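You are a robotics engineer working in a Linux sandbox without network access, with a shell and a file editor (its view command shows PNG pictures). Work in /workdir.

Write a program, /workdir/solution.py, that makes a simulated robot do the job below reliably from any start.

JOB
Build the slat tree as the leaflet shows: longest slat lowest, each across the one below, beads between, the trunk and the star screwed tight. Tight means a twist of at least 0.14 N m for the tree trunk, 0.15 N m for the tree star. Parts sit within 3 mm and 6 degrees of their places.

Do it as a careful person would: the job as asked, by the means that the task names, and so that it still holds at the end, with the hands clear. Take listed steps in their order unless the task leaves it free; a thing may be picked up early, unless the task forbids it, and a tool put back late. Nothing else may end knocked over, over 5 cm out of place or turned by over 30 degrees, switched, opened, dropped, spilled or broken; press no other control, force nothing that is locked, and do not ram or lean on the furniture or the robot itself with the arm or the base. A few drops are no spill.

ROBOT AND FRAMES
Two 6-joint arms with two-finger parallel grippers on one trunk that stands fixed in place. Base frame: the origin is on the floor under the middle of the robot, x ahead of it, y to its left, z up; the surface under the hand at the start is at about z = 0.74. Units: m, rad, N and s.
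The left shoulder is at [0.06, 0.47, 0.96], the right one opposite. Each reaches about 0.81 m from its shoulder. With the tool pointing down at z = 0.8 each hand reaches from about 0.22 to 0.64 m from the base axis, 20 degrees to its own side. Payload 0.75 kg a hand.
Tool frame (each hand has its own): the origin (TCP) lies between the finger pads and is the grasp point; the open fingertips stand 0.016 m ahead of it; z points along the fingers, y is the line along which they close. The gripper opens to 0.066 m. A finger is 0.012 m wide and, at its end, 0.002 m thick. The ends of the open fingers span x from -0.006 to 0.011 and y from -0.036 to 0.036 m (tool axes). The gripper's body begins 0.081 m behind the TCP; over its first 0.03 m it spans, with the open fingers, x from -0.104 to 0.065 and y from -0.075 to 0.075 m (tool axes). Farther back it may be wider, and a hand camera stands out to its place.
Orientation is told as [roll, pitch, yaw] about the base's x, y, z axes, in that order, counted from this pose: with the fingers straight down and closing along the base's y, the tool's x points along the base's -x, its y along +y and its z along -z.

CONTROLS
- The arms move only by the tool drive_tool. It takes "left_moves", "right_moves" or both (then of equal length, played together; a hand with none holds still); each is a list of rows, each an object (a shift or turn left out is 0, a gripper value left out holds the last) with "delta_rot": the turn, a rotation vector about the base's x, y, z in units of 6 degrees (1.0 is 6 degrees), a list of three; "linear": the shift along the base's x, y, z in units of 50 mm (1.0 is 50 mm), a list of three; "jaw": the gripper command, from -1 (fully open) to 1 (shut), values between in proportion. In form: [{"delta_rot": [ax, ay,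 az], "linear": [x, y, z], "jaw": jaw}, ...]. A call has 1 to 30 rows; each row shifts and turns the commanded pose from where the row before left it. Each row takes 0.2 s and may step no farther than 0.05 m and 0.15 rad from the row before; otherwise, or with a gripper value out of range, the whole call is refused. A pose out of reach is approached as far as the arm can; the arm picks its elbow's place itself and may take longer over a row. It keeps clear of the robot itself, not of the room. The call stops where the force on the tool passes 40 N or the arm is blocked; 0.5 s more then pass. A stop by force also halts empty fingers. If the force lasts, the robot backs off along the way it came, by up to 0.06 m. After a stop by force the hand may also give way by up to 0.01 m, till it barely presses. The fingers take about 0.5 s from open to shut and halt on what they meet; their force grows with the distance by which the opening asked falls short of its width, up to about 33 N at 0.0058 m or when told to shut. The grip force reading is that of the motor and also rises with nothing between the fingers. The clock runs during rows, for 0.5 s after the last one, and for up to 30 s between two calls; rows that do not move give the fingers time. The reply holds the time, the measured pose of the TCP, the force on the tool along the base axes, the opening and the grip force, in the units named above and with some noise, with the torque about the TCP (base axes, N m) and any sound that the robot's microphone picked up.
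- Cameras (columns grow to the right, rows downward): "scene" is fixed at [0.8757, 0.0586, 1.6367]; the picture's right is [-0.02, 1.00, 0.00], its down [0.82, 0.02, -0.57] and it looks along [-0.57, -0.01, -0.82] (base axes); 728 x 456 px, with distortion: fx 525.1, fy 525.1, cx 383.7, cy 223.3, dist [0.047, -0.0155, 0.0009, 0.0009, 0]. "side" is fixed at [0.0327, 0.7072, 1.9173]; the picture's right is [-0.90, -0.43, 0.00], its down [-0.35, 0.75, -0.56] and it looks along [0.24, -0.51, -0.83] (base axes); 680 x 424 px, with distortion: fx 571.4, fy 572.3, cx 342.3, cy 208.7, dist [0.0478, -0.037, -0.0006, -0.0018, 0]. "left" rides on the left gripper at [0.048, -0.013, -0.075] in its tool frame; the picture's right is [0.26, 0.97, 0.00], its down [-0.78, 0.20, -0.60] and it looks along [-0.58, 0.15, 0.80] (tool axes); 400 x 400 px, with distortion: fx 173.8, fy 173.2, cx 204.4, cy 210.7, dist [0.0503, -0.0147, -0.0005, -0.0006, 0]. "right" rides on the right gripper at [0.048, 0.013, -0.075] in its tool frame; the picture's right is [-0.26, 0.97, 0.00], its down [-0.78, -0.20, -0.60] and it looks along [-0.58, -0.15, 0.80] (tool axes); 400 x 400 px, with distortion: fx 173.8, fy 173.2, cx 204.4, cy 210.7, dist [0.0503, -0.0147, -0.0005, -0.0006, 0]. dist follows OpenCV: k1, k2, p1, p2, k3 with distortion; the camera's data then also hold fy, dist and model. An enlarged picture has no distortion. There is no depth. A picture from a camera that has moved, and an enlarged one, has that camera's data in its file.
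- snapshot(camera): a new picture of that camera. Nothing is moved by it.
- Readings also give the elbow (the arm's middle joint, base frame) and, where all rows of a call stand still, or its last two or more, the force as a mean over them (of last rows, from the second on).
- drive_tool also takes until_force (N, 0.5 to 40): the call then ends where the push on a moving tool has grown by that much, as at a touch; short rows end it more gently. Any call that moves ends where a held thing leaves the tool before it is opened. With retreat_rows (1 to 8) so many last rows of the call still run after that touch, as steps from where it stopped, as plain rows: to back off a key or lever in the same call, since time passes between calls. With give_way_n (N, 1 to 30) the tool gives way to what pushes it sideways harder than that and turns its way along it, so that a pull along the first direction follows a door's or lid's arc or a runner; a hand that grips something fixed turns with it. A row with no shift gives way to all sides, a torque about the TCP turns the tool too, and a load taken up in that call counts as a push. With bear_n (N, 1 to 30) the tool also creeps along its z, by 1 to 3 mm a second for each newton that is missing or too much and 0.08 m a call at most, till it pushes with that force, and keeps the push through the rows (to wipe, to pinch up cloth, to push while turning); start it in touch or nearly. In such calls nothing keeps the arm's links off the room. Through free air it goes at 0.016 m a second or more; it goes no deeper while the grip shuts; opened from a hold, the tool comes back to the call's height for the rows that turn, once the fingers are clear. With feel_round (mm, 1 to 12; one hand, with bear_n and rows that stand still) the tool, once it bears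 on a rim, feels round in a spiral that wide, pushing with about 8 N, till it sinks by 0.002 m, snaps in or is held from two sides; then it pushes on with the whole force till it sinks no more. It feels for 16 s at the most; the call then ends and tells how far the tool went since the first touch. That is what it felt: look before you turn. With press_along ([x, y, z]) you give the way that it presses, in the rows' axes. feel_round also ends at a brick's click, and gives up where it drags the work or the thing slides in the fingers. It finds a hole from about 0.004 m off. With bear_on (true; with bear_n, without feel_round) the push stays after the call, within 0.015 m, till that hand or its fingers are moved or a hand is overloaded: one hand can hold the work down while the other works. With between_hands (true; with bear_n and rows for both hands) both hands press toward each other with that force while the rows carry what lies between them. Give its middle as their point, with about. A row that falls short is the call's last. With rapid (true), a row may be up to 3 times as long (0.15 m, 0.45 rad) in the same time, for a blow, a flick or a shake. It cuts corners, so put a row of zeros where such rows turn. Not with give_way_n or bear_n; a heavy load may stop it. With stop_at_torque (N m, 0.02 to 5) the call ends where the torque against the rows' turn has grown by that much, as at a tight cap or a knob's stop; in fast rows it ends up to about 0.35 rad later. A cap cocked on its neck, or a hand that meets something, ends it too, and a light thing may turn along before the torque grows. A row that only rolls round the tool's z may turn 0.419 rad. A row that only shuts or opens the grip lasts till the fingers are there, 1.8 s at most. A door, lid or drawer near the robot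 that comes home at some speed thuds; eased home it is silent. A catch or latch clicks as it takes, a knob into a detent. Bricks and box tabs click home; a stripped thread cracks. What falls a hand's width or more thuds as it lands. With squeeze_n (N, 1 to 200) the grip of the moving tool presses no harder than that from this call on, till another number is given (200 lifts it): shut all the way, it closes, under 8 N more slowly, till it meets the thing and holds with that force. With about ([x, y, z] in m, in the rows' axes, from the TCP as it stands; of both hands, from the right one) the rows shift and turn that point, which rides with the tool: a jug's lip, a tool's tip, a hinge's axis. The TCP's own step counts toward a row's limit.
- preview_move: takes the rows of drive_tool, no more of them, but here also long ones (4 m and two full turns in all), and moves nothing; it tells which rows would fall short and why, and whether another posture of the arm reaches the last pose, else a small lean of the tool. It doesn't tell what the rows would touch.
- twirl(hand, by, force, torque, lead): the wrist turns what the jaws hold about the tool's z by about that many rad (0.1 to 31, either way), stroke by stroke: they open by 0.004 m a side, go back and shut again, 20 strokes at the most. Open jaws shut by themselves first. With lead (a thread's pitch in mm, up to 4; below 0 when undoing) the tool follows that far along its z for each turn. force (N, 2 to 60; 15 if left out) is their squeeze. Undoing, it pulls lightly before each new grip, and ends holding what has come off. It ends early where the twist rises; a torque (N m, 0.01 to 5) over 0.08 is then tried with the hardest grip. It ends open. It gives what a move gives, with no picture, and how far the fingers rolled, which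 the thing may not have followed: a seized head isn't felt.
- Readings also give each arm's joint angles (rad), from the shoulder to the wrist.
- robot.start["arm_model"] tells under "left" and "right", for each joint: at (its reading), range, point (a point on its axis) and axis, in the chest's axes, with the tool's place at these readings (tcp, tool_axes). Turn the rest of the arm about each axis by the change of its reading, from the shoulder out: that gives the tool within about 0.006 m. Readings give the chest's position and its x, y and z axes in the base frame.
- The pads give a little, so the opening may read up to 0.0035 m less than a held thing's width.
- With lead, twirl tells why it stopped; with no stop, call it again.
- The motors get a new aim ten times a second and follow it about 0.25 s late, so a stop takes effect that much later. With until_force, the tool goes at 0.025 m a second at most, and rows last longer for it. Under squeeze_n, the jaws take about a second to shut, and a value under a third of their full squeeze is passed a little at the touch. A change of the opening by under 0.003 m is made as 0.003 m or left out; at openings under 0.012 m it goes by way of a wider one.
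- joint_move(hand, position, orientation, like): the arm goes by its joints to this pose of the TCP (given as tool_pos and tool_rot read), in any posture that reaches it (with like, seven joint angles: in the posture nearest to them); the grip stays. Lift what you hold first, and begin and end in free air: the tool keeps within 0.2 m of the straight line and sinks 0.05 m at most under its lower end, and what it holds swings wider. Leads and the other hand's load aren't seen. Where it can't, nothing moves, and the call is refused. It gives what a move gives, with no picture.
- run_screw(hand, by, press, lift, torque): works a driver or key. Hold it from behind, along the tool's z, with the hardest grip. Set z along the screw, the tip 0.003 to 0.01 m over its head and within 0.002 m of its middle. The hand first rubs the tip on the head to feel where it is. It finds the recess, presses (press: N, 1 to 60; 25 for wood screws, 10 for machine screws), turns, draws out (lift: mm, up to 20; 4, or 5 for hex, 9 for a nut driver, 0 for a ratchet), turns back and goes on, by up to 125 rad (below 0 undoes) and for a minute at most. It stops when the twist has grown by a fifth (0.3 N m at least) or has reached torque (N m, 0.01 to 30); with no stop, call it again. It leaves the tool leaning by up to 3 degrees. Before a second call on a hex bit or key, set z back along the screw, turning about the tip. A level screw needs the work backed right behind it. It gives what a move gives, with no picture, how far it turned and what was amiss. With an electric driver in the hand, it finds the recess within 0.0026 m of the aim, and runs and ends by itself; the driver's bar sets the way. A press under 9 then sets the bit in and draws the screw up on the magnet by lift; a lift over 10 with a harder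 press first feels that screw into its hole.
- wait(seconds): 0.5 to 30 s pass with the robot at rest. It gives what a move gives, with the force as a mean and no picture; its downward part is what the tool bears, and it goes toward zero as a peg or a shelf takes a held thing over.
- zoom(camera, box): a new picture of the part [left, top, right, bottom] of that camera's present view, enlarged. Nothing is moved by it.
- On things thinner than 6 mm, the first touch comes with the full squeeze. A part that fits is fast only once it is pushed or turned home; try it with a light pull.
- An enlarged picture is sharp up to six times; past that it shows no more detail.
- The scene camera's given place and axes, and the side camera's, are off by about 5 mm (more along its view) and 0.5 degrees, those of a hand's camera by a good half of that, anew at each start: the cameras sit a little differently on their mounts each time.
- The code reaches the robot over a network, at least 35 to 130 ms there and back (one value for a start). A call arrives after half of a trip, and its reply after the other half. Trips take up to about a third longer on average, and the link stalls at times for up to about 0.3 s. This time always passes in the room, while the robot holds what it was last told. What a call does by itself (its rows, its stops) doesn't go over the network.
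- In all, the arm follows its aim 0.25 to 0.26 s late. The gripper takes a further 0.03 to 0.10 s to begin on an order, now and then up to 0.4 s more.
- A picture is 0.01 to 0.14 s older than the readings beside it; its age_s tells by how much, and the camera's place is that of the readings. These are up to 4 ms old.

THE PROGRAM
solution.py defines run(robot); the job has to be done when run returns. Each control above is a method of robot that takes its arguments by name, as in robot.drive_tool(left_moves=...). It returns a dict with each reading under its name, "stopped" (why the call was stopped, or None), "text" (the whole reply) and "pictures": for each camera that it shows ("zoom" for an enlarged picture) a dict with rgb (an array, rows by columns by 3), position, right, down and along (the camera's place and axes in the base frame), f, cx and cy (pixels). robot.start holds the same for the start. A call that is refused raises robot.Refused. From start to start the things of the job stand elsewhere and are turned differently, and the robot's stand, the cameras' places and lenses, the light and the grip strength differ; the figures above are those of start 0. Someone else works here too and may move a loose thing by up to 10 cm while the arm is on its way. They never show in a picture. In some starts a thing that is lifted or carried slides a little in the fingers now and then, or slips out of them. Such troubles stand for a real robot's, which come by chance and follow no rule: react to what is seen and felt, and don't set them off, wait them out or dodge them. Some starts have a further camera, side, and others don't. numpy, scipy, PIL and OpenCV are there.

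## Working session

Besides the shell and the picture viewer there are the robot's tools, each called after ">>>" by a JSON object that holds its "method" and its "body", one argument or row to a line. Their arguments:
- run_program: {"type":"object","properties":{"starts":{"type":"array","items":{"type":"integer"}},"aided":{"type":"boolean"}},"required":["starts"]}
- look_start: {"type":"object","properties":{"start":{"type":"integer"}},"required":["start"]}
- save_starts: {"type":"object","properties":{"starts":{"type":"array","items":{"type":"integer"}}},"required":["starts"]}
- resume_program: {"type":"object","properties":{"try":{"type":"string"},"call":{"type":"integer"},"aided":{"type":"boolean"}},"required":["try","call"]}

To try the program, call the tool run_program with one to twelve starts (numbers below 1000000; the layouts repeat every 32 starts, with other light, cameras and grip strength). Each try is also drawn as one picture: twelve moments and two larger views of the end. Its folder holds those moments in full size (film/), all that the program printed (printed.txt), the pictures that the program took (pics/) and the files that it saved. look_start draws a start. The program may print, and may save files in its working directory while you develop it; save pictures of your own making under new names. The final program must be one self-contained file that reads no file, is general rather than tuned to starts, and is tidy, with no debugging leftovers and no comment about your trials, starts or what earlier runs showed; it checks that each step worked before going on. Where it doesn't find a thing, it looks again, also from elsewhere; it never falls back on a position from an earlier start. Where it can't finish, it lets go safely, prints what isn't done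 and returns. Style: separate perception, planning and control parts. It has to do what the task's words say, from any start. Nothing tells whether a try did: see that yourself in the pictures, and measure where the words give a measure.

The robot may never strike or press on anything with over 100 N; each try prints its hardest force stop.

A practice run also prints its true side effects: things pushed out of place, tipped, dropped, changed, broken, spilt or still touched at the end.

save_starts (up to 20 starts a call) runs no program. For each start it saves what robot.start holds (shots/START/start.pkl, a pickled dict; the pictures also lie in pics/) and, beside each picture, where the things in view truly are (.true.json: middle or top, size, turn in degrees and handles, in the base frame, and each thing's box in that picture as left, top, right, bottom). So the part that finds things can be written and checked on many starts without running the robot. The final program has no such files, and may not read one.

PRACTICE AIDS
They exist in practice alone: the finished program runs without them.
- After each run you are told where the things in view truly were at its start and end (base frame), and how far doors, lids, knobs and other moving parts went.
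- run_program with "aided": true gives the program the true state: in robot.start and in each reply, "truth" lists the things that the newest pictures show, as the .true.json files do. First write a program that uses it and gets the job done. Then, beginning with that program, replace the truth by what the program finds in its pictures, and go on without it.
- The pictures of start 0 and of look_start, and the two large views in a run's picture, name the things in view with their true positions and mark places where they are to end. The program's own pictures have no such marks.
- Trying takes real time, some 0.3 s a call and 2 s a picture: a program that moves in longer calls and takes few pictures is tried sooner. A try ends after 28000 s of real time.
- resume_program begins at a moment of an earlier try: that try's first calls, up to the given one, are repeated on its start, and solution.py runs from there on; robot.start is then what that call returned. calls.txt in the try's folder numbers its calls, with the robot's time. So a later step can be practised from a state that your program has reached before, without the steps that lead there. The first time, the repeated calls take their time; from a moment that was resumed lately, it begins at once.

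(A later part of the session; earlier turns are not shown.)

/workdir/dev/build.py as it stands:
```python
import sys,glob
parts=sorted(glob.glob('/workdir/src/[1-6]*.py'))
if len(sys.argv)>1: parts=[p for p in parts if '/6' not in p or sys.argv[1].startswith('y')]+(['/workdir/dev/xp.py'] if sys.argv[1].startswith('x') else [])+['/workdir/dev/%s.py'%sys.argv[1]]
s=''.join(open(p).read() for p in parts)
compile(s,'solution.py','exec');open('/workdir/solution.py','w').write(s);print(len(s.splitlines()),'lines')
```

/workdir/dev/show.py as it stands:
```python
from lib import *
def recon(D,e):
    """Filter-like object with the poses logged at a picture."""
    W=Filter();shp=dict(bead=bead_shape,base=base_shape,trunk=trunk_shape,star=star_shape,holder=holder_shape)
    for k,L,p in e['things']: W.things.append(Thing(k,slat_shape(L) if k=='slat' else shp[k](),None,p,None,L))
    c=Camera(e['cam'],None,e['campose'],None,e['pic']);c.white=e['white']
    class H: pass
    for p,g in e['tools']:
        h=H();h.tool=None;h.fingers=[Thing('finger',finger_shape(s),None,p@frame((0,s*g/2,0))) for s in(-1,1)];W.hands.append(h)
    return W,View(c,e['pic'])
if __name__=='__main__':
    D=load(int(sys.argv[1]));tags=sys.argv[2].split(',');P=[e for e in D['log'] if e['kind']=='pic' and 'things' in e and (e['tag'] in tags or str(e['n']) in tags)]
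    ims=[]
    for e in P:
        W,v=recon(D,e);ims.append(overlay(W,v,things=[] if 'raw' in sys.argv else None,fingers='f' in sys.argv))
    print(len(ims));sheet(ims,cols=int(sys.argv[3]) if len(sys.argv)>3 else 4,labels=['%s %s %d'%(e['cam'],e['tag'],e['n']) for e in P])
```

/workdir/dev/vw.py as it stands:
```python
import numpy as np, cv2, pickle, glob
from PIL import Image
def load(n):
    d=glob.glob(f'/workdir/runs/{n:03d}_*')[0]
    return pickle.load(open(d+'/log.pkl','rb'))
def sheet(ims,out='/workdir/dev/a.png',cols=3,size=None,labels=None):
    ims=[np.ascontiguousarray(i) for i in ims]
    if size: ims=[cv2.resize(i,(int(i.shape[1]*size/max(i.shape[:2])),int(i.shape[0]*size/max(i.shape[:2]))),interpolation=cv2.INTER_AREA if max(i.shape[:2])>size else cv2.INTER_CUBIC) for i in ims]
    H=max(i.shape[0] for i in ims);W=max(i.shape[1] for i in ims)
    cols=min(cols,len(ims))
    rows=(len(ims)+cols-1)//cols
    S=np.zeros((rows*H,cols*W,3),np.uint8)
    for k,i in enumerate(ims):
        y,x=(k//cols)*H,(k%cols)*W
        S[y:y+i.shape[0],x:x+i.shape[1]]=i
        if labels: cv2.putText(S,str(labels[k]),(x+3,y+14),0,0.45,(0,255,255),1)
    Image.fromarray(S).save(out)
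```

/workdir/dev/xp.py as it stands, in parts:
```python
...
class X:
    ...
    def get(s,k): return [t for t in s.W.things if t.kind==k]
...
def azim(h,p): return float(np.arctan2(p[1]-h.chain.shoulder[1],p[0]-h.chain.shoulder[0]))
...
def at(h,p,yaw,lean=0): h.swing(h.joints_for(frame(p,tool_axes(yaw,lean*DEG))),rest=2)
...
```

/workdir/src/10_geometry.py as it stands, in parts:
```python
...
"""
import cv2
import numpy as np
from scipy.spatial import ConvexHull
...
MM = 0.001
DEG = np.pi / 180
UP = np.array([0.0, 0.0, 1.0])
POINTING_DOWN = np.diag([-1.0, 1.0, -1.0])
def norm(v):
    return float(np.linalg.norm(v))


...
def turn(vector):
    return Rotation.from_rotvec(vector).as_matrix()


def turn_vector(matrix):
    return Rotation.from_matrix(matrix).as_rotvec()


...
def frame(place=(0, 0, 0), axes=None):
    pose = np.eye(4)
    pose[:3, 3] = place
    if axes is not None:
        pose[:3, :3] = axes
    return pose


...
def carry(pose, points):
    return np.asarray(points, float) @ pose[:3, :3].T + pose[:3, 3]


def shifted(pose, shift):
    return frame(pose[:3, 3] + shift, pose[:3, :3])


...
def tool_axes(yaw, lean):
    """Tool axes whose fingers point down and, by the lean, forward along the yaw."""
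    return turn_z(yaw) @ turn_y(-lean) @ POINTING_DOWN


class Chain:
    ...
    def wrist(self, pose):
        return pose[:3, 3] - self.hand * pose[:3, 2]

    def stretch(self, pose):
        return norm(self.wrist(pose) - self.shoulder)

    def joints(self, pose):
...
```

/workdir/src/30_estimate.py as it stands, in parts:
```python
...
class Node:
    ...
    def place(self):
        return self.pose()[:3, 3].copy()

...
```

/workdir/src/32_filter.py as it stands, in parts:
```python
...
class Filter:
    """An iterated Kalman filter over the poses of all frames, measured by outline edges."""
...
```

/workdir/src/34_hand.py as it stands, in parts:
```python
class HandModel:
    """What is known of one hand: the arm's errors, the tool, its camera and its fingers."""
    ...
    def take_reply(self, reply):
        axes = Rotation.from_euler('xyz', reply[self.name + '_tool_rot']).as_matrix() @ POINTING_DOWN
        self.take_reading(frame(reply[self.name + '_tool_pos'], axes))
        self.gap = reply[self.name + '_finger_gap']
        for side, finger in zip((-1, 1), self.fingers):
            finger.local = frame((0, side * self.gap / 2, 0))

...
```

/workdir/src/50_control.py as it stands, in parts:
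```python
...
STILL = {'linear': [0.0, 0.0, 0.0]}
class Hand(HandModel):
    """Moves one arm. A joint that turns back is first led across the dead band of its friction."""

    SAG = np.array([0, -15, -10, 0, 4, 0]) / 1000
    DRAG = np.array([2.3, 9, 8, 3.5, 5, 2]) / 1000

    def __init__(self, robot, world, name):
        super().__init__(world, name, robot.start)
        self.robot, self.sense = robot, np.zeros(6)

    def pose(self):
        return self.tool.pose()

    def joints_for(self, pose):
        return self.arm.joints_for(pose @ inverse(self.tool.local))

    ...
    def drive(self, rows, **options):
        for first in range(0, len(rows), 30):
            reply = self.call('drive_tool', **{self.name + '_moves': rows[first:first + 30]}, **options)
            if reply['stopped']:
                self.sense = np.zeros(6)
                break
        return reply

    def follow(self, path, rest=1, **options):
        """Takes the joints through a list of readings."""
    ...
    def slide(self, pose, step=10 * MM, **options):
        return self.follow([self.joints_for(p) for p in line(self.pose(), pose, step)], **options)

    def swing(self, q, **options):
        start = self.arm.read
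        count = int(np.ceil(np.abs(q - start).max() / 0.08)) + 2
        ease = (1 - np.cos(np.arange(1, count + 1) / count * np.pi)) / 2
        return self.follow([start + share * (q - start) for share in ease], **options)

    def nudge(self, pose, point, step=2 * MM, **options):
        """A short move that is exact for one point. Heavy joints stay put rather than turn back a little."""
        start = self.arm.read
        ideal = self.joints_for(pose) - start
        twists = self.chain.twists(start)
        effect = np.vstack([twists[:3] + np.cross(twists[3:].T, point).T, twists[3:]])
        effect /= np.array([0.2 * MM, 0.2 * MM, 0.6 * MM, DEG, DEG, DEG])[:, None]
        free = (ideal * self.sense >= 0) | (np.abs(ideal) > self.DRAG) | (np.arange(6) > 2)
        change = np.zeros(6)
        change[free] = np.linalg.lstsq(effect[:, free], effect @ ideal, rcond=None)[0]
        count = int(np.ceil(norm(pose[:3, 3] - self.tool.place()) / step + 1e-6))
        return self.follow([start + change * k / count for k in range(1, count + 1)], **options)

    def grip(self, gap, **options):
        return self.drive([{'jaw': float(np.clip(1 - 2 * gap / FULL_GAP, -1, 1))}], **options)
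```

```bash
cd /workdir/dev; head -28 ../runs/010*/printed.txt | cut -c1-250;  python show.py 10 lz 4
```

```text
hold 7 err [ 0.74 -2.91  3.76] [-0.35 -0.27  0.42] F [-2.69, 4.47, 5.85] 
hold 2 err [ 0.68 -3.06  8.75] [-0.16 -0.09  0.97] F None 
bear ({'stopped': None, 'clock': 56.3}, [-0.05, 0.7, -0.2], [-5.7, 9.6, 16.5], [0.3522, 0.003, 0.7887])
held err [ 2.21 -4.62 10.34] [-0.73 -0.39  1.37]
le near jump 0.5mm 0.25deg ba8 sl9 be9 be9 tr9 st7 ho9
le stud jump 1.1mm 0.16deg ba9 be9 ho7
ri near jump 3.1mm 0.35deg ba8 sl3 be9 tr8 st6 ho9
ri tip jump 0.4mm 0.11deg tr3 ho9
ri near jump 0.4mm 0.05deg be9 tr9 st6 ho9
ri tip jump 0.3mm 0.07deg tr9 ho9
pick 7 err [ 0.31 -1.47 -0.03] [-0.13 -0.14 -0.37] F [14.89, 8.07, -0.29] 
pick 0 err [0.05 1.05 5.4 ] [ 0.73 -0.28  0.15] F [6.36, 3.47, -0.38] 
gap 0.0047 28.8
ri held jump 0.3mm 0.07deg ba9 sl9 be9 tr8 st6 ho9
ri heldz jump 0.2mm 0.03deg tr5 ho9
trunk in hand [  2.59  -0.45 160.79] [ -0.67   0.09 -57.29]
trunk 15 err [-0.48  2.04 -1.18] [ 0.38 -0.17 -0.06] F [9.45, 15.28, 0.94] 
ri heldz jump 0.5mm 0.03deg ba9 tr4
le lz jump 0.8mm 0.15deg ba9 be9 tr8 st8 ho9
trunk in hand [  2.7   -0.43 159.73] [ -0.38   0.16 -57.29]
trunk 8 err [2.73 0.56 9.59] [ 0.21 -0.44  0.19] F [-6.86, -10.14, -2.39] 
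ri heldz jump 0.3mm 0.03deg ba9 tr4
le lz jump 0.2mm 0.03deg ba9 be9 tr8 st8 ho9
trunk in hand [  2.63  -0.47 159.81] [ -0.41   0.15 -57.29]
trunk 4 err [ 1.35  0.71 -1.16] [ 0.46  0.2  -0.18] F [0.4, -0.25, 2.74] 
trunk 1 err [ 3.35 -4.2  -0.31] [-0.55 -0.37 -0.02] F [-2.63, -5.79, 0.75] 
trunk -2 err [ 2.96 -1.95  2.41] [-0.11  0.09 -0.44] F [-1.27, -6.49, 4.77] 
trunk -5 err [5.79 0.19 4.36] [ 0.38 -0.31 -0.36] F [5.93, 2.65, 13.73] 
4
```

```bash
cd /workdir/dev; cat > lag5.py <<'E'
from lib import *
D=load(int(sys.argv[1]));st=D['start'];W=Filter();name=sys.argv[2];lo=int(sys.argv[3]) if len(sys.argv)>3 else 0
h=HandModel(W,name,st);cmd=frame(h.reading[:3,3]+[0,0,0.008],POINTING_DOWN);q0=h.arm.read;c0=h.chain.joints(cmd)
for e in D['log']:
    if e['kind']!='move': continue
    h.take_reply(e['r'])
    rows=e['args'].get(name+'_moves')
    if not rows: continue
    for r in rows or []:
        cmd=frame(cmd[:3,3]+0.05*np.array(r.get('linear',[0,0,0])),turn(6*DEG*np.array(r.get('delta_rot',[0,0,0])))@cmd[:3,:3])
    q=h.arm.read;c=h.chain.joints(cmd)
    f=lambda v:' '.join('%4.0f'%a for a in v*1000);g=lambda v:' '.join('%5.1f'%a for a in v)
    if e['n']>=lo: print(e['n'],len(rows),'dc',f(c-c0),'| dq',f(q-q0),'| lag',f(c-q),'| F',g(e['r'].get(name+'_mean force') or e['r'][name+'_contact_force']),'st %.3f'%h.chain.stretch(cmd))
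    q0=q;c0=c
E
python lag5.py 10 right 20
```

```text
27 26 dc -187  798 -1086  -10  308 -1725 | dq -191  783 -1076   -3  307 -1724 | lag   -1   -9  -13   -1    5    1 | F -12.3  -6.3  -2.8 st 0.585
30 1 dc    0    0    0    0    0    0 | dq   -0    3   -6   -0    3   -0 | lag   -1  -12   -8   -1    2    1 | F -13.1  -6.7  -3.1 st 0.585
31 6 dc   -2  -49  227    9 -206   -6 | dq   -4  -17  215   12 -201  -11 | lag    1  -44    4   -4   -2    7 | F  15.1   8.1  -0.6 st 0.564
34 4 dc    0  -10   11  -14  -14   10 | dq    1  -14   21  -14  -20   13 | lag    0  -40   -5   -5    4    4 | F  14.9   8.1  -0.3 st 0.562
35 6 dc   -0   -1   24   14  -30  -11 | dq   -0   -3   11   12  -17  -11 | lag    0  -37    8   -2   -9    4 | F   6.4   3.5  -0.4 st 0.560
36 1 dc    0    0    0    0    0    0 | dq   -4   -1    4    2   -7   -2 | lag    4  -36    4   -5   -2    6 | F  11.7   6.0   1.6 st 0.560
37 8 dc   -0   10 -201   -1  204    5 | dq    3   -6 -191   -2  200    4 | lag    1  -21   -7   -3    1    7 | F  -7.9  -4.1  -3.8 st 0.580
40 16 dc  507  -35   42  -15  -20    2 | dq  504  -16   38  -15  -15    5 | lag    4  -40   -2   -3   -4    4 | F   3.0   4.6  -2.6 st 0.576
41 8 dc   -0   -9   53   11  -52    0 | dq   -0  -14   66    8  -68    1 | lag    4  -35  -15   -1   12    3 | F   9.4  15.3   0.9 st 0.571
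44 6 dc   -8   39  -29   -8   15   -8 | dq   -4   15  -35   -5   24   -8 | lag   -1  -12   -9   -4    2    3 | F  -6.9 -10.1  -2.4 st 0.574
47 9 dc   -0    6   49   10  -42    0 | dq   -5    1   47   11  -46   -3 | lag    5   -6   -7   -5    7    6 | F   0.4  -0.2   2.7 st 0.569
48 4 dc   11    2    2  -14    4   10 | dq    4    2    4  -18    3    5 | lag   12   -6   -9   -2    8   12 | F  -2.6  -5.8   0.8 st 0.569
49 5 dc    2    1    7   18  -16    2 | dq   -4    5   -8   11    1    3 | lag   18  -10    6    5  -10   11 | F  -1.3  -6.5   4.8 st 0.568
50 6 dc    7    0   17   -3  -18    7 | dq   -1   -3    8   -1  -17    5 | lag   27   -7   15    4  -12   13 | F   5.9   2.6  13.7 st 0.566
51 7 dc    8    2   22    3  -15    8 | dq   -0  -15   28    1  -28   16 | lag   35   10    9    6    1    4 | F   1.2  -5.9  13.2 st 0.564
```

```bash
cd /workdir; python - <<'E'
p='src/50_control.py';s=open(p).read()
a=s.index('    def nudge');b=s.index('    def grip')
s=s[:a]+'''    def nudge(self, pose, point, step=2 * MM, **options):
        """A short move that is exact for one point. Joints stay put where turning back would cost more."""
        start = self.arm.read
        twists = self.chain.twists(start)
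        effect = np.vstack([twists[:3] + np.cross(twists[3:].T, point).T, twists[3:]]) / self.TOLERANCE[:, None]
        wanted, choices = effect @ (self.joints_for(pose) - start), []
        for free in itertools.product((True, False), repeat=6):
            change = np.linalg.lstsq(effect * free, wanted, rcond=None)[0] * free
            doubt = (0.001 + 0.3 * self.DRAG * np.abs(np.sign(change) - self.sense)) * free
            choices.append((norm(effect @ change - wanted) ** 2 + norm(effect * doubt) ** 2, change))
        change = min(choices, key=lambda choice: choice[0])[1]
        count = int(np.ceil(norm(pose[:3, 3] - self.tool.place()) / step + 1e-6))
        return self.follow([start + change * k / count for k in range(1, count + 1)], **options)

'''+s[b:]
s=s.replace("DRAG = np.array([2.3, 9, 8, 3.5, 5, 2]) / 1000\n","DRAG = np.array([2.5, 12, 8, 3.5, 5, 2]) / 1000\n    TOLERANCE = np.array([0.3 * MM, 0.3 * MM, 1.0 * MM, 0.6 * DEG, 0.6 * DEG, 0.8 * DEG])\n")
open(p,'w').write(s)
p='src/10_geometry.py';s=open(p).read()
s=s.replace('import cv2\n','import itertools\n\nimport cv2\n',1);open(p,'w').write(s)
E
cat > dev/x5.py <<'E'

def main(x):
    L,R=x.L,x.R;rng=np.random.default_rng(1)
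    def trial(h,p,yaw,lean,key):
        g=frame(p,tool_axes(yaw,lean*DEG));x.robot.tag='t'
        at(h,np.array(p)+[rng.uniform(-.05,.0),rng.uniform(.03,.12)*(1 if h is L else -1),rng.uniform(-.02,.03)],yaw,lean)
        h.swing(h.joints_for(shifted(g,[0,0,.035])),rest=2);out=[]
        for z in (20,13,8,4,0,-4):
            t=shifted(g,[0,0,z*MM]);h.nudge(t,carry(t,key),rest=2);e=(carry(h.pose(),key)-carry(t,key))/MM
            out.append('%4.1f/%4.1f'%(norm(e[:2]),e[2]))
        print(h.name[0],lean,' '.join(out),turn_vector(h.pose()[:3,:3]@g[:3,:3].T)/DEG)
    at(L,(0.3,0.33,1.0),-0.5)
    for k in range(8):
        p=(rng.uniform(.29,.33),rng.uniform(-.05,-.01),0.975)
        trial(R,p,azim(R,p),0 if k<5 else 25,np.array([0,0,.15*(k%2)]))
    at(R,(0.3,-0.3,1.0),0.5)
    for k in range(8):
        p=(rng.uniform(.29,.35),rng.uniform(-.05,-.01),0.975)
        trial(L,p,azim(L,p)+(-1)**k*45*DEG,25,np.array([-.02*(k>3),0,0]))
E
python dev/build.py x5
```

```text
996 lines
```

>>> {"method": "run_program", "body": {
  "starts": [19],
  "aided": true
}}

```text
start 19: the program ran to its end; ended at 319 s after 133 calls; force stops 0; side effects: none; picture: runs/011_start19/film.png
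truly, at the start (base frame, m): cast stone base middle [0.357, -0.018, 0.758], turned -49.0 degrees; tree slat middle [0.366, 0.179, 0.745], turned -94.0 degrees; barrel bead middle [0.221, -0.077, 0.747], turned -161.0 degrees; tree slat middle [0.549, 0.13, 0.745], turned -88.0 degrees; barrel bead middle [0.288, -0.121, 0.747], turned 62.0 degrees; tree slat middle [0.255, 0.235, 0.745], turned -97.0 degrees; barrel bead middle [0.322, -0.233, 0.747], turned 144.0 degrees; tree slat middle [0.48, 0.17, 0.745], turned -93.0 degrees; barrel bead middle [0.433, -0.152, 0.747], turned -178.0 degrees; tree slat middle [0.314, 0.193, 0.745], turned -97.0 degrees; barrel bead middle [0.392, -0.242, 0.747], turned -155.0 degrees; tree slat middle [0.43, 0.188, 0.745], turned -89.0 degrees; tree trunk middle [0.54, -0.215, 0.838], turned 161.0 degrees; tree star middle [0.514, -0.291, 0.781], turned -109.0 degrees; trunk holder middle [0.527, -0.253, 0.748], turned -109.0 degrees; ring quarter middle [0.276, -0.435, 0.749], turned -92.0 degrees
truly, at the end (base frame, m): cast stone base middle [0.357, -0.018, 0.758], turned -49.0 degrees; tree slat middle [0.366, 0.179, 0.745], turned -94.0 degrees; barrel bead middle [0.221, -0.077, 0.747], turned -161.0 degrees; tree slat middle [0.549, 0.13, 0.745], turned -88.0 degrees; barrel bead middle [0.288, -0.121, 0.747], turned 62.0 degrees; tree slat middle [0.255, 0.235, 0.745], turned -97.0 degrees; barrel bead middle [0.322, -0.233, 0.747], turned 144.0 degrees; tree slat middle [0.48, 0.17, 0.745], turned -93.0 degrees; barrel bead middle [0.433, -0.152, 0.747], turned -178.0 degrees; tree slat middle [0.314, 0.193, 0.745], turned -97.0 degrees; barrel bead middle [0.392, -0.242, 0.747], turned -155.0 degrees; tree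 slat middle [0.43, 0.188, 0.745], turned -89.0 degrees; tree trunk middle [0.54, -0.215, 0.838], turned 161.0 degrees; tree star middle [0.514, -0.291, 0.781], turned -109.0 degrees; ring quarter middle [0.276, -0.435, 0.749], turned -92.0 degrees; ring quarter middle [0.381, -0.435, 0.749], turned -88.0 degrees
r 0  0.7/ 2.9  0.6/-0.1  0.8/ 2.7  2.0/-0.3  0.5/-5.7  0.9/-1.2 [-0.4   0.23 -0.12]
r 0  3.5/ 1.4  3.3/ 0.3  0.5/-0.7  1.0/ 0.8  2.1/ 1.1  2.5/ 1.8 [-2.76  1.06  0.4 ]
r 0  1.0/ 0.9  1.0/ 0.6  1.3/ 3.0  1.2/-6.1  1.5/-0.9  1.8/ 1.8 [-0.19 -0.96 -0.18]
r 0  0.9/ 1.6  1.2/-0.1  0.8/ 1.4  0.2/-0.1  1.4/ 2.1  2.7/-0.9 [-2.89  2.31  0.06]
r 0  2.0/ 0.4  1.5/ 1.4  1.5/ 1.8  0.6/-4.5  0.5/-0.2  0.6/ 2.1 [-0.42 -0.55 -0.29]
r 25  0.5/ 1.5  0.6/-0.4  0.6/ 0.3  1.5/ 1.2  0.8/ 0.9  2.3/ 0.1 [-2.77  1.87  0.54]
r 25  1.1/ 1.7  1.4/ 1.9  2.0/ 0.0  0.7/-1.5  1.1/-1.0  0.5/ 2.8 [ 0.64 -0.77 -0.61]
r 25  1.6/ 0.8  0.4/-0.3  0.5/ 1.6  1.1/-0.8  2.4/ 3.5  0.7/ 0.1 [-3.21  1.71  0.11]
l 25  2.9/ 3.6  1.4/-2.3  1.3/ 2.8  2.3/ 1.9  0.6/ 0.8  1.1/-1.1 [3.91 0.87 2.9 ]
l 25  1.0/ 1.6  2.2/ 0.8  2.2/ 0.0  2.9/ 3.1  2.1/ 2.3  2.2/-1.0 [ 3.96  1.89 -2.13]
l 25  0.4/-0.4  1.1/ 3.2  1.0/ 2.6  1.7/ 0.3  2.0/ 0.5  1.2/-1.8 [3.56 2.05 2.57]
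l 25  0.3/ 0.9  0.8/ 1.5  1.2/-0.4  1.6/ 2.4  2.1/ 2.0  1.7/-1.0 [ 3.37  1.52 -2.19]
l 25  1.1/ 4.9  1.6/ 0.5  1.5/-0.3  0.6/-0.2  1.8/ 0.4  2.3/ 0.7 [3.11 0.87 2.67]
l 25  0.8/ 3.8  1.1/-1.0  0.7/ 0.7  0.7/ 1.0  1.9/-0.4  2.7/-0.1 [ 3.32  1.31 -1.56]
l 25  1.7/ 0.3  2.0/ 3.7  0.7/-1.2  0.4/ 2.6  0.6/ 1.0  1.5/-3.4 [ 0.37 -0.5   0.31]
l 25  1.2/ 3.4  1.8/ 1.3  1.8/ 0.4  1.7/ 0.8  0.5/-2.8  0.7/-1.8 [ 0.36 -0.21  0.17]
```

```bash
cd /workdir/dev; python lag5.py 11 right 1 | sed -n '9,16p;25,32p;41,48p'; python lag5.py 11 left 1 | sed -n '10,25p'
```

```text
10 12 dc  -30 -339  591    0 -260  -33 | dq  -23 -341  580   -4 -255  -21 | lag   -4  -34   -1    0   -0   -3 | F   5.3   9.5   0.1 st 0.475
11 13 dc   32  342 -689   11  373   26 | dq   22  307 -660   11  356   19 | lag    5    1  -30   -0   17    4 | F  -5.8 -11.4  -3.8 st 0.574
12 11 dc   -0   39  -14    0   -0  -13 | dq    3   40  -19    4    5  -11 | lag    2    1  -25   -4   12    1 | F  -2.3  -4.2   0.3 st 0.575
13 7 dc    0   21  -10  -17    0   15 | dq    0   19   -5  -20   -1   12 | lag    2    3  -30   -1   14    5 | F  -5.0  -9.7  -2.1 st 0.576
14 6 dc    6   13   -8   -0    0    4 | dq    6   14   -4    0   -2    7 | lag    2    2  -33   -1   16    2 | F  -3.8  -8.0  -0.6 st 0.577
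15 6 dc    0    7   -5   -0    0   -0 | dq    0   10   -9    0    3    0 | lag    2   -0  -29   -2   13    2 | F  -5.2 -10.0  -2.4 st 0.577
16 7 dc   -0   10   -6    0    0   -7 | dq   -1   10   -5    2   -2   -8 | lag    3    0  -29   -3   15    3 | F  -4.5  -8.5  -1.9 st 0.578
17 8 dc   -0   10   -3    0   -0   -0 | dq    0   11   -8   -0    2   -1 | lag    2   -1  -25   -3   13    4 | F  -1.8  -3.3   0.2 st 0.578
26 10 dc    3 -289  476   23 -181   -9 | dq    5 -294  477   25 -187  -10 | lag    3  -30   -7   -2    9    4 | F   5.6   9.1   0.3 st 0.482
27 10 dc  -11  230 -469  -16  267    1 | dq  -10  202 -450   -9  262   -3 | lag    2   -2  -25   -9   13    9 | F  -5.8  -9.7  -3.4 st 0.554
28 11 dc   -0   44  -20   12   -0   -0 | dq   -1   41  -21    9    2    1 | lag    3    0  -25   -6   11    7 | F  -4.6  -7.0  -1.7 st 0.556
29 7 dc   -2   21   -9    0   -0   -6 | dq   -0   22   -8   -0   -2   -1 | lag    1   -1  -26   -6   13    2 | F  -5.8  -9.3  -2.8 st 0.558
30 7 dc   -1   10   -3    0   -0   -2 | dq   -0    6    1   -0   -2   -1 | lag    0    3  -30   -6   16    1 | F  -4.5  -7.5  -1.3 st 0.558
31 7 dc   -1   12   -6    0    0   -1 | dq   -1   15   -6   -1    3   -1 | lag   -0   -0  -29   -5   13    1 | F  -5.5  -9.8  -2.0 st 0.559
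32 7 dc   -0   10   -7    0    0   -0 | dq   -0    6   -4   -0   -2   -0 | lag    0    4  -32   -5   15    1 | F  -5.6  -8.9  -1.4 st 0.559
33 8 dc   -0   13   -6    1    0   -0 | dq   -1   21  -11    1   -0   -2 | lag    1   -3  -26   -5   15    3 | F  -4.1  -6.2  -0.7 st 0.560
42 13 dc   32 -470  659   -1 -627   22 | dq   28 -476  661    9 -626    6 | lag    8  -27   -3  -11   -4   17 | F   4.3   8.6   0.7 st 0.432
43 8 dc  -26  209 -283   12   94  -22 | dq  -21  183 -261   10   75  -18 | lag    3   -2  -25   -9   15   13 | F  -4.4  -7.1  -2.3 st 0.488
44 10 dc   -2   30   -6    0   -0   -6 | dq   -3   30  -11    1    5   -5 | lag    5   -2  -20  -10   10   12 | F  -3.0  -4.9  -0.1 st 0.489
45 8 dc   -0   18   -5    1   -0   -4 | dq   -1   20   -8    1    6   -1 | lag    5   -4  -17  -10    4   10 | F  -4.2  -7.2  -1.2 st 0.489
46 7 dc   -0   11   -6    1   -0   -4 | dq   -1   13   -7    1    0  -11 | lag    6   -6  -16  -11    4   17 | F  -4.5  -7.3  -2.1 st 0.491
47 7 dc   -0    8   -2   -0    0   13 | dq    1    8   -4   -7    3   19 | lag    5   -5  -14   -4    2   11 | F  -3.3  -5.5  -0.4 st 0.491
48 8 dc   -0   11   -4    6   -0  -15 | dq   -1    9   -2    9   -1  -13 | lag    6   -4  -16   -7    3    9 | F  -3.9  -6.7  -0.7 st 0.492
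49 8 dc   -0   10   -4    0   -0   -5 | dq    1   12   -3   -2   -6   -4 | lag    5   -5  -17   -5    8    8 | F  -2.5  -4.1   0.4 st 0.492
75 30 dc  257 -222  262 -757 -119 2043 | dq  254 -195  248 -752 -113 2044 | lag    1  -34   -3   -5   -0   -2 | F   5.9  -8.0   0.1 st 0.514
76 8 dc  -39  180 -323   34  129  -92 | dq  -34  151 -306   21  128  -81 | lag   -5   -6  -20    8    1  -14 | F  -8.1  11.0  -4.1 st 0.559
77 11 dc    0   33   -7    5   -0   10 | dq   -1   31   -7    6   -1    2 | lag   -4   -4  -20    7    2   -5 | F  -4.6   6.7  -0.8 st 0.560
78 7 dc    0   14    0   -0    1   10 | dq    0   18   -7    5    4   11 | lag   -4   -7  -12    2   -0   -6 | F  -6.4   9.1  -2.3 st 0.560
79 6 dc   -2    9    0   -0    4    0 | dq   -0   16  -10   -0   11    1 | lag   -5  -15   -2    2   -8   -7 | F  -3.4   4.8  -0.3 st 0.560
80 5 dc   -1    5    0   -0    2    2 | dq   -0   -0    4   -1   -8    4 | lag   -6   -9   -6    3    2   -9 | F   2.8  -3.4   3.6 st 0.560
81 6 dc    0   11    0   -0    5  -10 | dq   -2    7    2    2    3   -8 | lag   -4   -5   -8    0    4  -11 | F   0.3  -0.2   2.1 st 0.560
82 6 dc   -0   10   -0    0    0   21 | dq   -2   15   -4   -0    8   10 | lag   -2  -11   -4    1   -4    1 | F  -5.5   7.6  -1.6 st 0.560
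83 30 dc -208 -475  760  765 -354 -2074 | dq -208 -457  755  762 -359 -2066 | lag   -3  -29    0    4    0   -8 | F   4.2  -9.2  -0.6 st 0.434
84 13 dc    5  377 -712  -75  329  149 | dq   -0  348 -686  -66  321  133 | lag    2    0  -26   -5    9    8 | F  -5.2  12.4  -4.2 st 0.554
85 10 dc   -0   30   -9    0    0   -7 | dq    1   31  -10   -4    1    2 | lag    1   -2  -25   -1    8   -1 | F  -5.0  12.1  -3.4 st 0.555
86 6 dc   -0   10    0    0    2   -8 | dq    2    8   -3   -2    1   -6 | lag   -1    1  -22    1    9   -3 | F  -2.0   4.4   0.3 st 0.555
87 7 dc    0   13   -0   -0    4   -5 | dq   -1    8    4    0   -3   -3 | lag    0    6  -26    1   16   -5 | F  -0.4   1.4   1.8 st 0.555
88 6 dc    0   11   -0   11    3  -11 | dq    0   14   -3    7    4  -10 | lag    0    3  -23    5   15   -6 | F  -2.5   5.5  -0.4 st 0.555
89 5 dc    0    6   -0   -0    3   -8 | dq    0    7    0    2    3   -7 | lag   -0    2  -24    3   14   -7 | F  -1.6   4.4   0.3 st 0.555
90 5 dc    0    5   -0  -13   -0   -1 | dq    0   15   -8   -6   10   -5 | lag   -0   -7  -16   -4    4   -3 | F  -4.5  10.6  -2.1 st 0.555
```

```bash
cd /workdir/dev; cat > lag6.py <<'E'
from lib import *
D=load(int(sys.argv[1]));st=D['start'];W=Filter();name=sys.argv[2];lo,hi=int(sys.argv[3]),int(sys.argv[4])
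h=HandModel(W,name,st);cmd=frame(h.reading[:3,3]+[0,0,0.008],POINTING_DOWN);q0=h.arm.read;c0=h.chain.joints(cmd);J0=0;p0=0;cp0=0
for e in D['log']:
    if e['kind']!='move': continue
    h.take_reply(e['r'])
    rows=e['args'].get(name+'_moves')
    if not rows: continue
    for r in rows or []:
        cmd=frame(cmd[:3,3]+0.05*np.array(r.get('linear',[0,0,0])),turn(6*DEG*np.array(r.get('delta_rot',[0,0,0])))@cmd[:3,:3])
    q=h.arm.read;c=h.chain.joints(cmd);J=np.array(e['r'][name+'_joint angles'])[[0,1,3,4,5,6]]
    f=lambda v:' '.join('%4.0f'%a for a in v*1000);g=lambda v:' '.join('%5.1f'%a for a in v*1000)
    if lo<=e['n']<=hi: print(e['n'],'dc',f(c-c0),'| dq',f(q-q0),'| dJ',f(J-J0),'| dcp',g(cmd[:3,3]-cp0),'| dp',g(h.reading[:3,3]-p0))
    q0=q;c0=c;J0=J;p0=h.reading[:3,3];cp0=cmd[:3,3]
E
python lag6.py 11 left 77 90;python lag6.py 11 right 28 33
```

```text
77 dc    0   33   -7    5   -0   10 | dq   -1   31   -7    6   -1    2 | dJ    0   31   -8   -5    2   -2 | dcp   2.4  -2.0 -16.4 | dp   2.3  -2.0 -15.2
78 dc    0   14    0   -0    1   10 | dq    0   18   -7    5    4   11 | dJ    2   16   -6   -5    2  -11 | dcp   0.2  -0.3  -8.1 | dp   1.3  -0.5  -7.9
79 dc   -2    9    0   -0    4    0 | dq   -0   16  -10   -0   11    1 | dJ    0   15  -10    0   12   -1 | dcp  -1.1  -0.1  -5.0 | dp  -0.3  -0.4  -5.8
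80 dc   -1    5    0   -0    2    2 | dq   -0   -0    4   -1   -8    4 | dJ    0    0    3    0   -7   -4 | dcp  -0.7  -0.1  -3.1 | dp   0.4  -0.6  -0.9
81 dc    0   11    0   -0    5  -10 | dq   -2    7    2    2    3   -8 | dJ    1    9    0    0    3    7 | dcp  -0.4   0.4  -6.2 | dp  -1.4   0.2  -4.9
82 dc   -0   10   -0    0    0   21 | dq   -2   15   -4   -0    8   10 | dJ    2   12    2    0    6   -8 | dcp   0.1  -0.2  -5.3 | dp  -1.3  -0.1  -7.3
83 dc -208 -475  760  765 -354 -2074 | dq -208 -457  755  762 -359 -2066 | dJ  208 -457  752 -761 -356 2062 | dcp -33.3 118.6  -6.9 | dp -32.6 117.1 -12.2
84 dc    5  377 -712  -75  329  149 | dq   -0  348 -686  -66  321  133 | dJ    0  351 -689   66  321 -132 | dcp  42.5 -102.5  39.4 | dp  40.2 -100.1  43.8
85 dc   -0   30   -9    0    0   -7 | dq    1   31  -10   -4    1    2 | dJ   -2   30   -7    4   -2   -2 | dcp   1.2  -2.7 -13.4 | dp   1.2  -2.6 -14.3
86 dc   -0   10    0    0    2   -8 | dq    2    8   -3   -2    1   -6 | dJ    0    8   -2    0    0    7 | dcp   0.0  -0.1  -5.9 | dp   0.7  -0.4  -3.4
87 dc    0   13   -0   -0    4   -5 | dq   -1    8    4    0   -3   -3 | dJ    0    9    0    1    2    2 | dcp  -0.1   0.3  -7.4 | dp  -0.5  -0.2  -5.6
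88 dc    0   11   -0   11    3  -11 | dq    0   14   -3    7    4  -10 | dJ    0   12    0   -7    0   10 | dcp   1.8   1.1  -5.4 | dp   1.3   0.4  -6.4
89 dc    0    6   -0   -0    3   -8 | dq    0    7    0    2    3   -7 | dJ    0    7    0   -3    3    7 | dcp  -0.1   0.4  -3.3 | dp   0.4   0.9  -3.9
90 dc    0    5   -0  -13   -0   -1 | dq    0   15   -8   -6   10   -5 | dJ    0   16   -9    7   11    6 | dcp  -2.1  -1.0  -3.8 | dp  -0.8  -0.1  -6.2
28 dc   -0   44  -20   12   -0   -0 | dq   -1   41  -21    9    2    1 | dJ    0   40  -19    9    1    0 | dcp   0.9   6.3 -15.7 | dp   1.4   5.2 -14.5
29 dc   -2   21   -9    0   -0   -6 | dq   -0   22   -8   -0   -2   -1 | dJ   -1   25  -11    0    0   -2 | dcp   2.1   1.7  -8.0 | dp   1.5   2.2  -8.8
30 dc   -1   10   -3    0   -0   -2 | dq   -0    6    1   -0   -2   -1 | dJ    0    9   -1    0   -1    0 | dcp   1.1   0.4  -4.1 | dp   0.3   0.3  -3.5
31 dc   -1   12   -6    0    0   -1 | dq   -1   15   -6   -1    3   -1 | dJ   -2   12   -4    0    0   -3 | dcp   1.2   0.9  -4.6 | dp   1.1   0.6  -5.6
32 dc   -0   10   -7    0    0   -0 | dq   -0    6   -4   -0   -2   -0 | dJ    0    7   -3    0    0    0 | dcp   0.8   1.3  -2.9 | dp   0.8   1.0  -1.8
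33 dc   -0   13   -6    1    0   -0 | dq   -1   21  -11    1   -0   -2 | dJ    0   19  -13    0   -2    0 | dcp   0.5   1.3  -5.1 | dp   1.5   2.1  -7.1
```

```bash
cd /workdir; cat > dev/x5.py <<'E'

def fine(h,t,key,mode,step):
    p=h.pose();d=carry(t,key)-carry(p,key);q=h.arm.read
    n=max(1,int(np.ceil(abs(d[2])/step)));rot=np.zeros(3);extra=np.zeros(3);kr=np.zeros(3)
    tang=np.array([-np.sin(q[0]),np.cos(q[0]),0]);r=norm((p[:3,3]-h.chain.shoulder)[:2])
    if mode in'BD':
        want=d@tang
        if abs(want)<0.3*MM: d=d-want*tang
        else:
            kick=(np.sign(want)-h.sense[0])*0.0022;h.sense[0]=np.sign(want);extra=kick*r*tang
    if mode=='C':
        w=h.chain.wrist(p);arm=carry(p,key)-w
        flat=np.r_[d[:2],0];rot=np.cross(UP,flat)/arm[2]
        d=np.array([0,0,d[2]-np.cross(rot,arm)[2]])+np.cross(rot,p[:3,3]-w)
    rows=[dict(linear=((d/n+(extra if k==0 else 0))/.05).tolist(),delta_rot=(rot/n/(6*DEG)).tolist()) for k in range(n)]
    h.drive(rows+[STILL]*2)
def main(x):
    L,R=x.L,x.R;rng=np.random.default_rng(1);E={}
    def trial(h,p,yaw,lean,key,mode):
        g=frame(p,tool_axes(yaw,lean*DEG));x.robot.tag='t'
        at(h,np.array(p)+[rng.uniform(-.05,.0),rng.uniform(.03,.12)*(1 if h is L else -1),rng.uniform(-.02,.03)],yaw,lean)
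        h.swing(h.joints_for(shifted(g,[0,0,.04])),rest=0);out=[]
        h.slide(shifted(g,[0,0,.02]),step=5*MM,rest=2)
        for z in (13,8,4,0,-4):
            t=shifted(g,[0,0,z*MM]);fine(h,t,key,mode,(6 if mode=='D' else 1.5)*MM);e=(carry(h.pose(),key)-carry(t,key))/MM
            a=h.arm.read[0];out.append([e[0]*np.cos(a)+e[1]*np.sin(a),-e[0]*np.sin(a)+e[1]*np.cos(a),e[2]])
        E.setdefault((h.name,mode),[]).append((out,norm(turn_vector(h.pose()[:3,:3]@g[:3,:3].T))/DEG))
    at(L,(0.3,0.33,1.0),-0.5)
    for k in range(20):
        p=(rng.uniform(.29,.33),rng.uniform(-.05,-.01),0.965)
        trial(R,p,azim(R,p),0,np.array([0,0,.1*(k//4%2)]),'ABCD'[k%4])
    at(R,(0.3,-0.3,1.0),0.5)
    for k in range(20):
        p=(rng.uniform(.29,.35),rng.uniform(-.05,-.01),0.965)
        trial(L,p,azim(L,p)+(-1)**(k//4)*45*DEG,25,np.array([0,0,0]),'ABCD'[k%4])
    for k,v in E.items():
        e=np.array([a for a,b in v]);rms=np.sqrt((e**2).mean(0))
        print(k,'rad',rms[:,0],'tan',rms[:,1],'z',rms[:,2],'rot',np.mean([b for a,b in v]).round(2))
E
python dev/build.py x5
```

```text
1015 lines
```

>>> {"method": "run_program", "body": {
  "starts": [19],
  "aided": true
}}

```text
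start 19: the program ran to its end; ended at 640 s after 326 calls; force stops 0; side effects: none; picture: runs/012_start19/film.png
truly, at the start (base frame, m): cast stone base middle [0.357, -0.018, 0.758], turned -49.0 degrees; tree slat middle [0.366, 0.179, 0.745], turned -94.0 degrees; barrel bead middle [0.221, -0.077, 0.747], turned -161.0 degrees; tree slat middle [0.549, 0.13, 0.745], turned -88.0 degrees; barrel bead middle [0.288, -0.121, 0.747], turned 62.0 degrees; tree slat middle [0.255, 0.235, 0.745], turned -97.0 degrees; barrel bead middle [0.322, -0.233, 0.747], turned 144.0 degrees; tree slat middle [0.48, 0.17, 0.745], turned -93.0 degrees; barrel bead middle [0.433, -0.152, 0.747], turned -178.0 degrees; tree slat middle [0.314, 0.193, 0.745], turned -97.0 degrees; barrel bead middle [0.392, -0.242, 0.747], turned -155.0 degrees; tree slat middle [0.43, 0.188, 0.745], turned -89.0 degrees; tree trunk middle [0.54, -0.215, 0.838], turned 161.0 degrees; tree star middle [0.514, -0.291, 0.781], turned -109.0 degrees; trunk holder middle [0.527, -0.253, 0.748], turned -109.0 degrees; ring quarter middle [0.276, -0.435, 0.749], turned -92.0 degrees
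truly, at the end (base frame, m): cast stone base middle [0.357, -0.018, 0.758], turned -49.0 degrees; tree slat middle [0.366, 0.179, 0.745], turned -94.0 degrees; barrel bead middle [0.221, -0.077, 0.747], turned -161.0 degrees; tree slat middle [0.549, 0.13, 0.745], turned -88.0 degrees; barrel bead middle [0.288, -0.121, 0.747], turned 62.0 degrees; tree slat middle [0.255, 0.235, 0.745], turned -97.0 degrees; barrel bead middle [0.322, -0.233, 0.747], turned 144.0 degrees; tree slat middle [0.48, 0.17, 0.745], turned -93.0 degrees; barrel bead middle [0.433, -0.152, 0.747], turned -178.0 degrees; tree slat middle [0.314, 0.193, 0.745], turned -97.0 degrees; barrel bead middle [0.392, -0.242, 0.747], turned -155.0 degrees; tree slat middle [0.43, 0.188, 0.745], turned -89.0 degrees; tree trunk middle [0.54, -0.215, 0.838], turned 161.0 degrees; tree star middle [0.514, -0.291, 0.781], turned -109.0 degrees; ring quarter middle [0.276, -0.435, 0.749], turned -92.0 degrees; ring quarter middle [0.381, -0.435, 0.749], turned -88.0 degrees
('right', 'A') rad [0.9  0.92 1.01 0.65 1.39] tan [0.78 0.61 0.68 0.79 0.64] z [2.   2.57 1.13 2.66 2.44] rot 0.53
('right', 'B') rad [0.23 0.47 0.33 0.43 0.71] tan [0.65 0.63 0.55 0.15 0.66] z [0.69 1.03 1.1  0.8  0.87] rot 0.38
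('right', 'C') rad [0.43 0.21 0.72 0.53 0.72] tan [0.2  0.28 0.61 0.46 0.31] z [1.5  1.4  1.28 1.43 1.32] rot 0.46
('right', 'D') rad [0.72 0.76 0.76 0.32 1.08] tan [0.48 0.45 0.34 0.19 0.44] z [1.24 2.56 1.05 1.4  1.14] rot 0.43
('left', 'A') rad [0.36 0.49 0.56 0.53 0.63] tan [0.96 0.61 0.48 0.47 0.52] z [1.59 1.64 0.83 2.87 2.06] rot 0.67
('left', 'B') rad [0.39 0.57 0.92 0.42 0.48] tan [0.7  0.41 0.4  0.47 0.44] z [2.13 1.32 2.13 2.64 1.11] rot 0.56
('left', 'C') rad [0.44 0.81 0.54 0.74 0.73] tan [0.76 0.54 0.4  0.44 0.52] z [1.85 1.33 2.35 1.74 1.95] rot 0.83
('left', 'D') rad [0.6  0.68 0.69 0.53 0.68] tan [0.42 0.48 0.29 0.36 0.3 ] z [1.7  1.04 1.7  2.34 1.65] rot 0.59
```

```bash
cd /workdir/runs/010*/; ls film pics | tr '\n' ' ' | cut -c1-900; cd ../../dev; python - <<'E'
from vw import *
D=load(10)
P=[e for e in D['log'] if e['kind']=='pic']
S=[e for e in P if e['cam']=='side']
sheet([S[0]['pic']['rgb'][60:330,150:520],S[1]['pic']['rgb'][60:330,150:520]]+[e['pic']['rgb'] for e in P if e['tag']=='lz' and e['cam']=='left'][1:],size=600,cols=3)
E
```

```text
film: 00_0s.png 01_6s.png 02_24s.png 03_34s.png 04_41s.png 05_54s.png 06_63s.png 07_73s.png 08_80s.png 09_85s.png 10_112s.png 11_112s.png  pics: 000_left.json 000_left.png 000_right.json 000_right.png 000_scene.json 000_scene.png 000_side.json 000_side.png 003_left.json 003_left.png 005_left.json 005_left.png 008_left.json 008_left.png 010_left.json 010_left.png 013_right.json 013_right.png 015_right.json 015_right.png 018_right.json 018_right.png 022_right.json 022_right.png 025_left.json 025_left.png 026_zoom.json 026_zoom.png 032_left.json 032_left.png 033_zoom.json 033_zoom.png 036_right.json 036_right.png 037_zoom.json 037_zoom.png 040_right.json 040_right.png 041_zoom.json 041_zoom.png 048_right.json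 048_right.png 049_zoom.json 049_zoom.png 053_zoom.json 053_zoom.png 054_zoom.json 054_zoom.png 056_zoom.json 056_zoom.png 057_zoom.json 057_zoom.png 065_zoom.json 065_zoom.png 066_side
```

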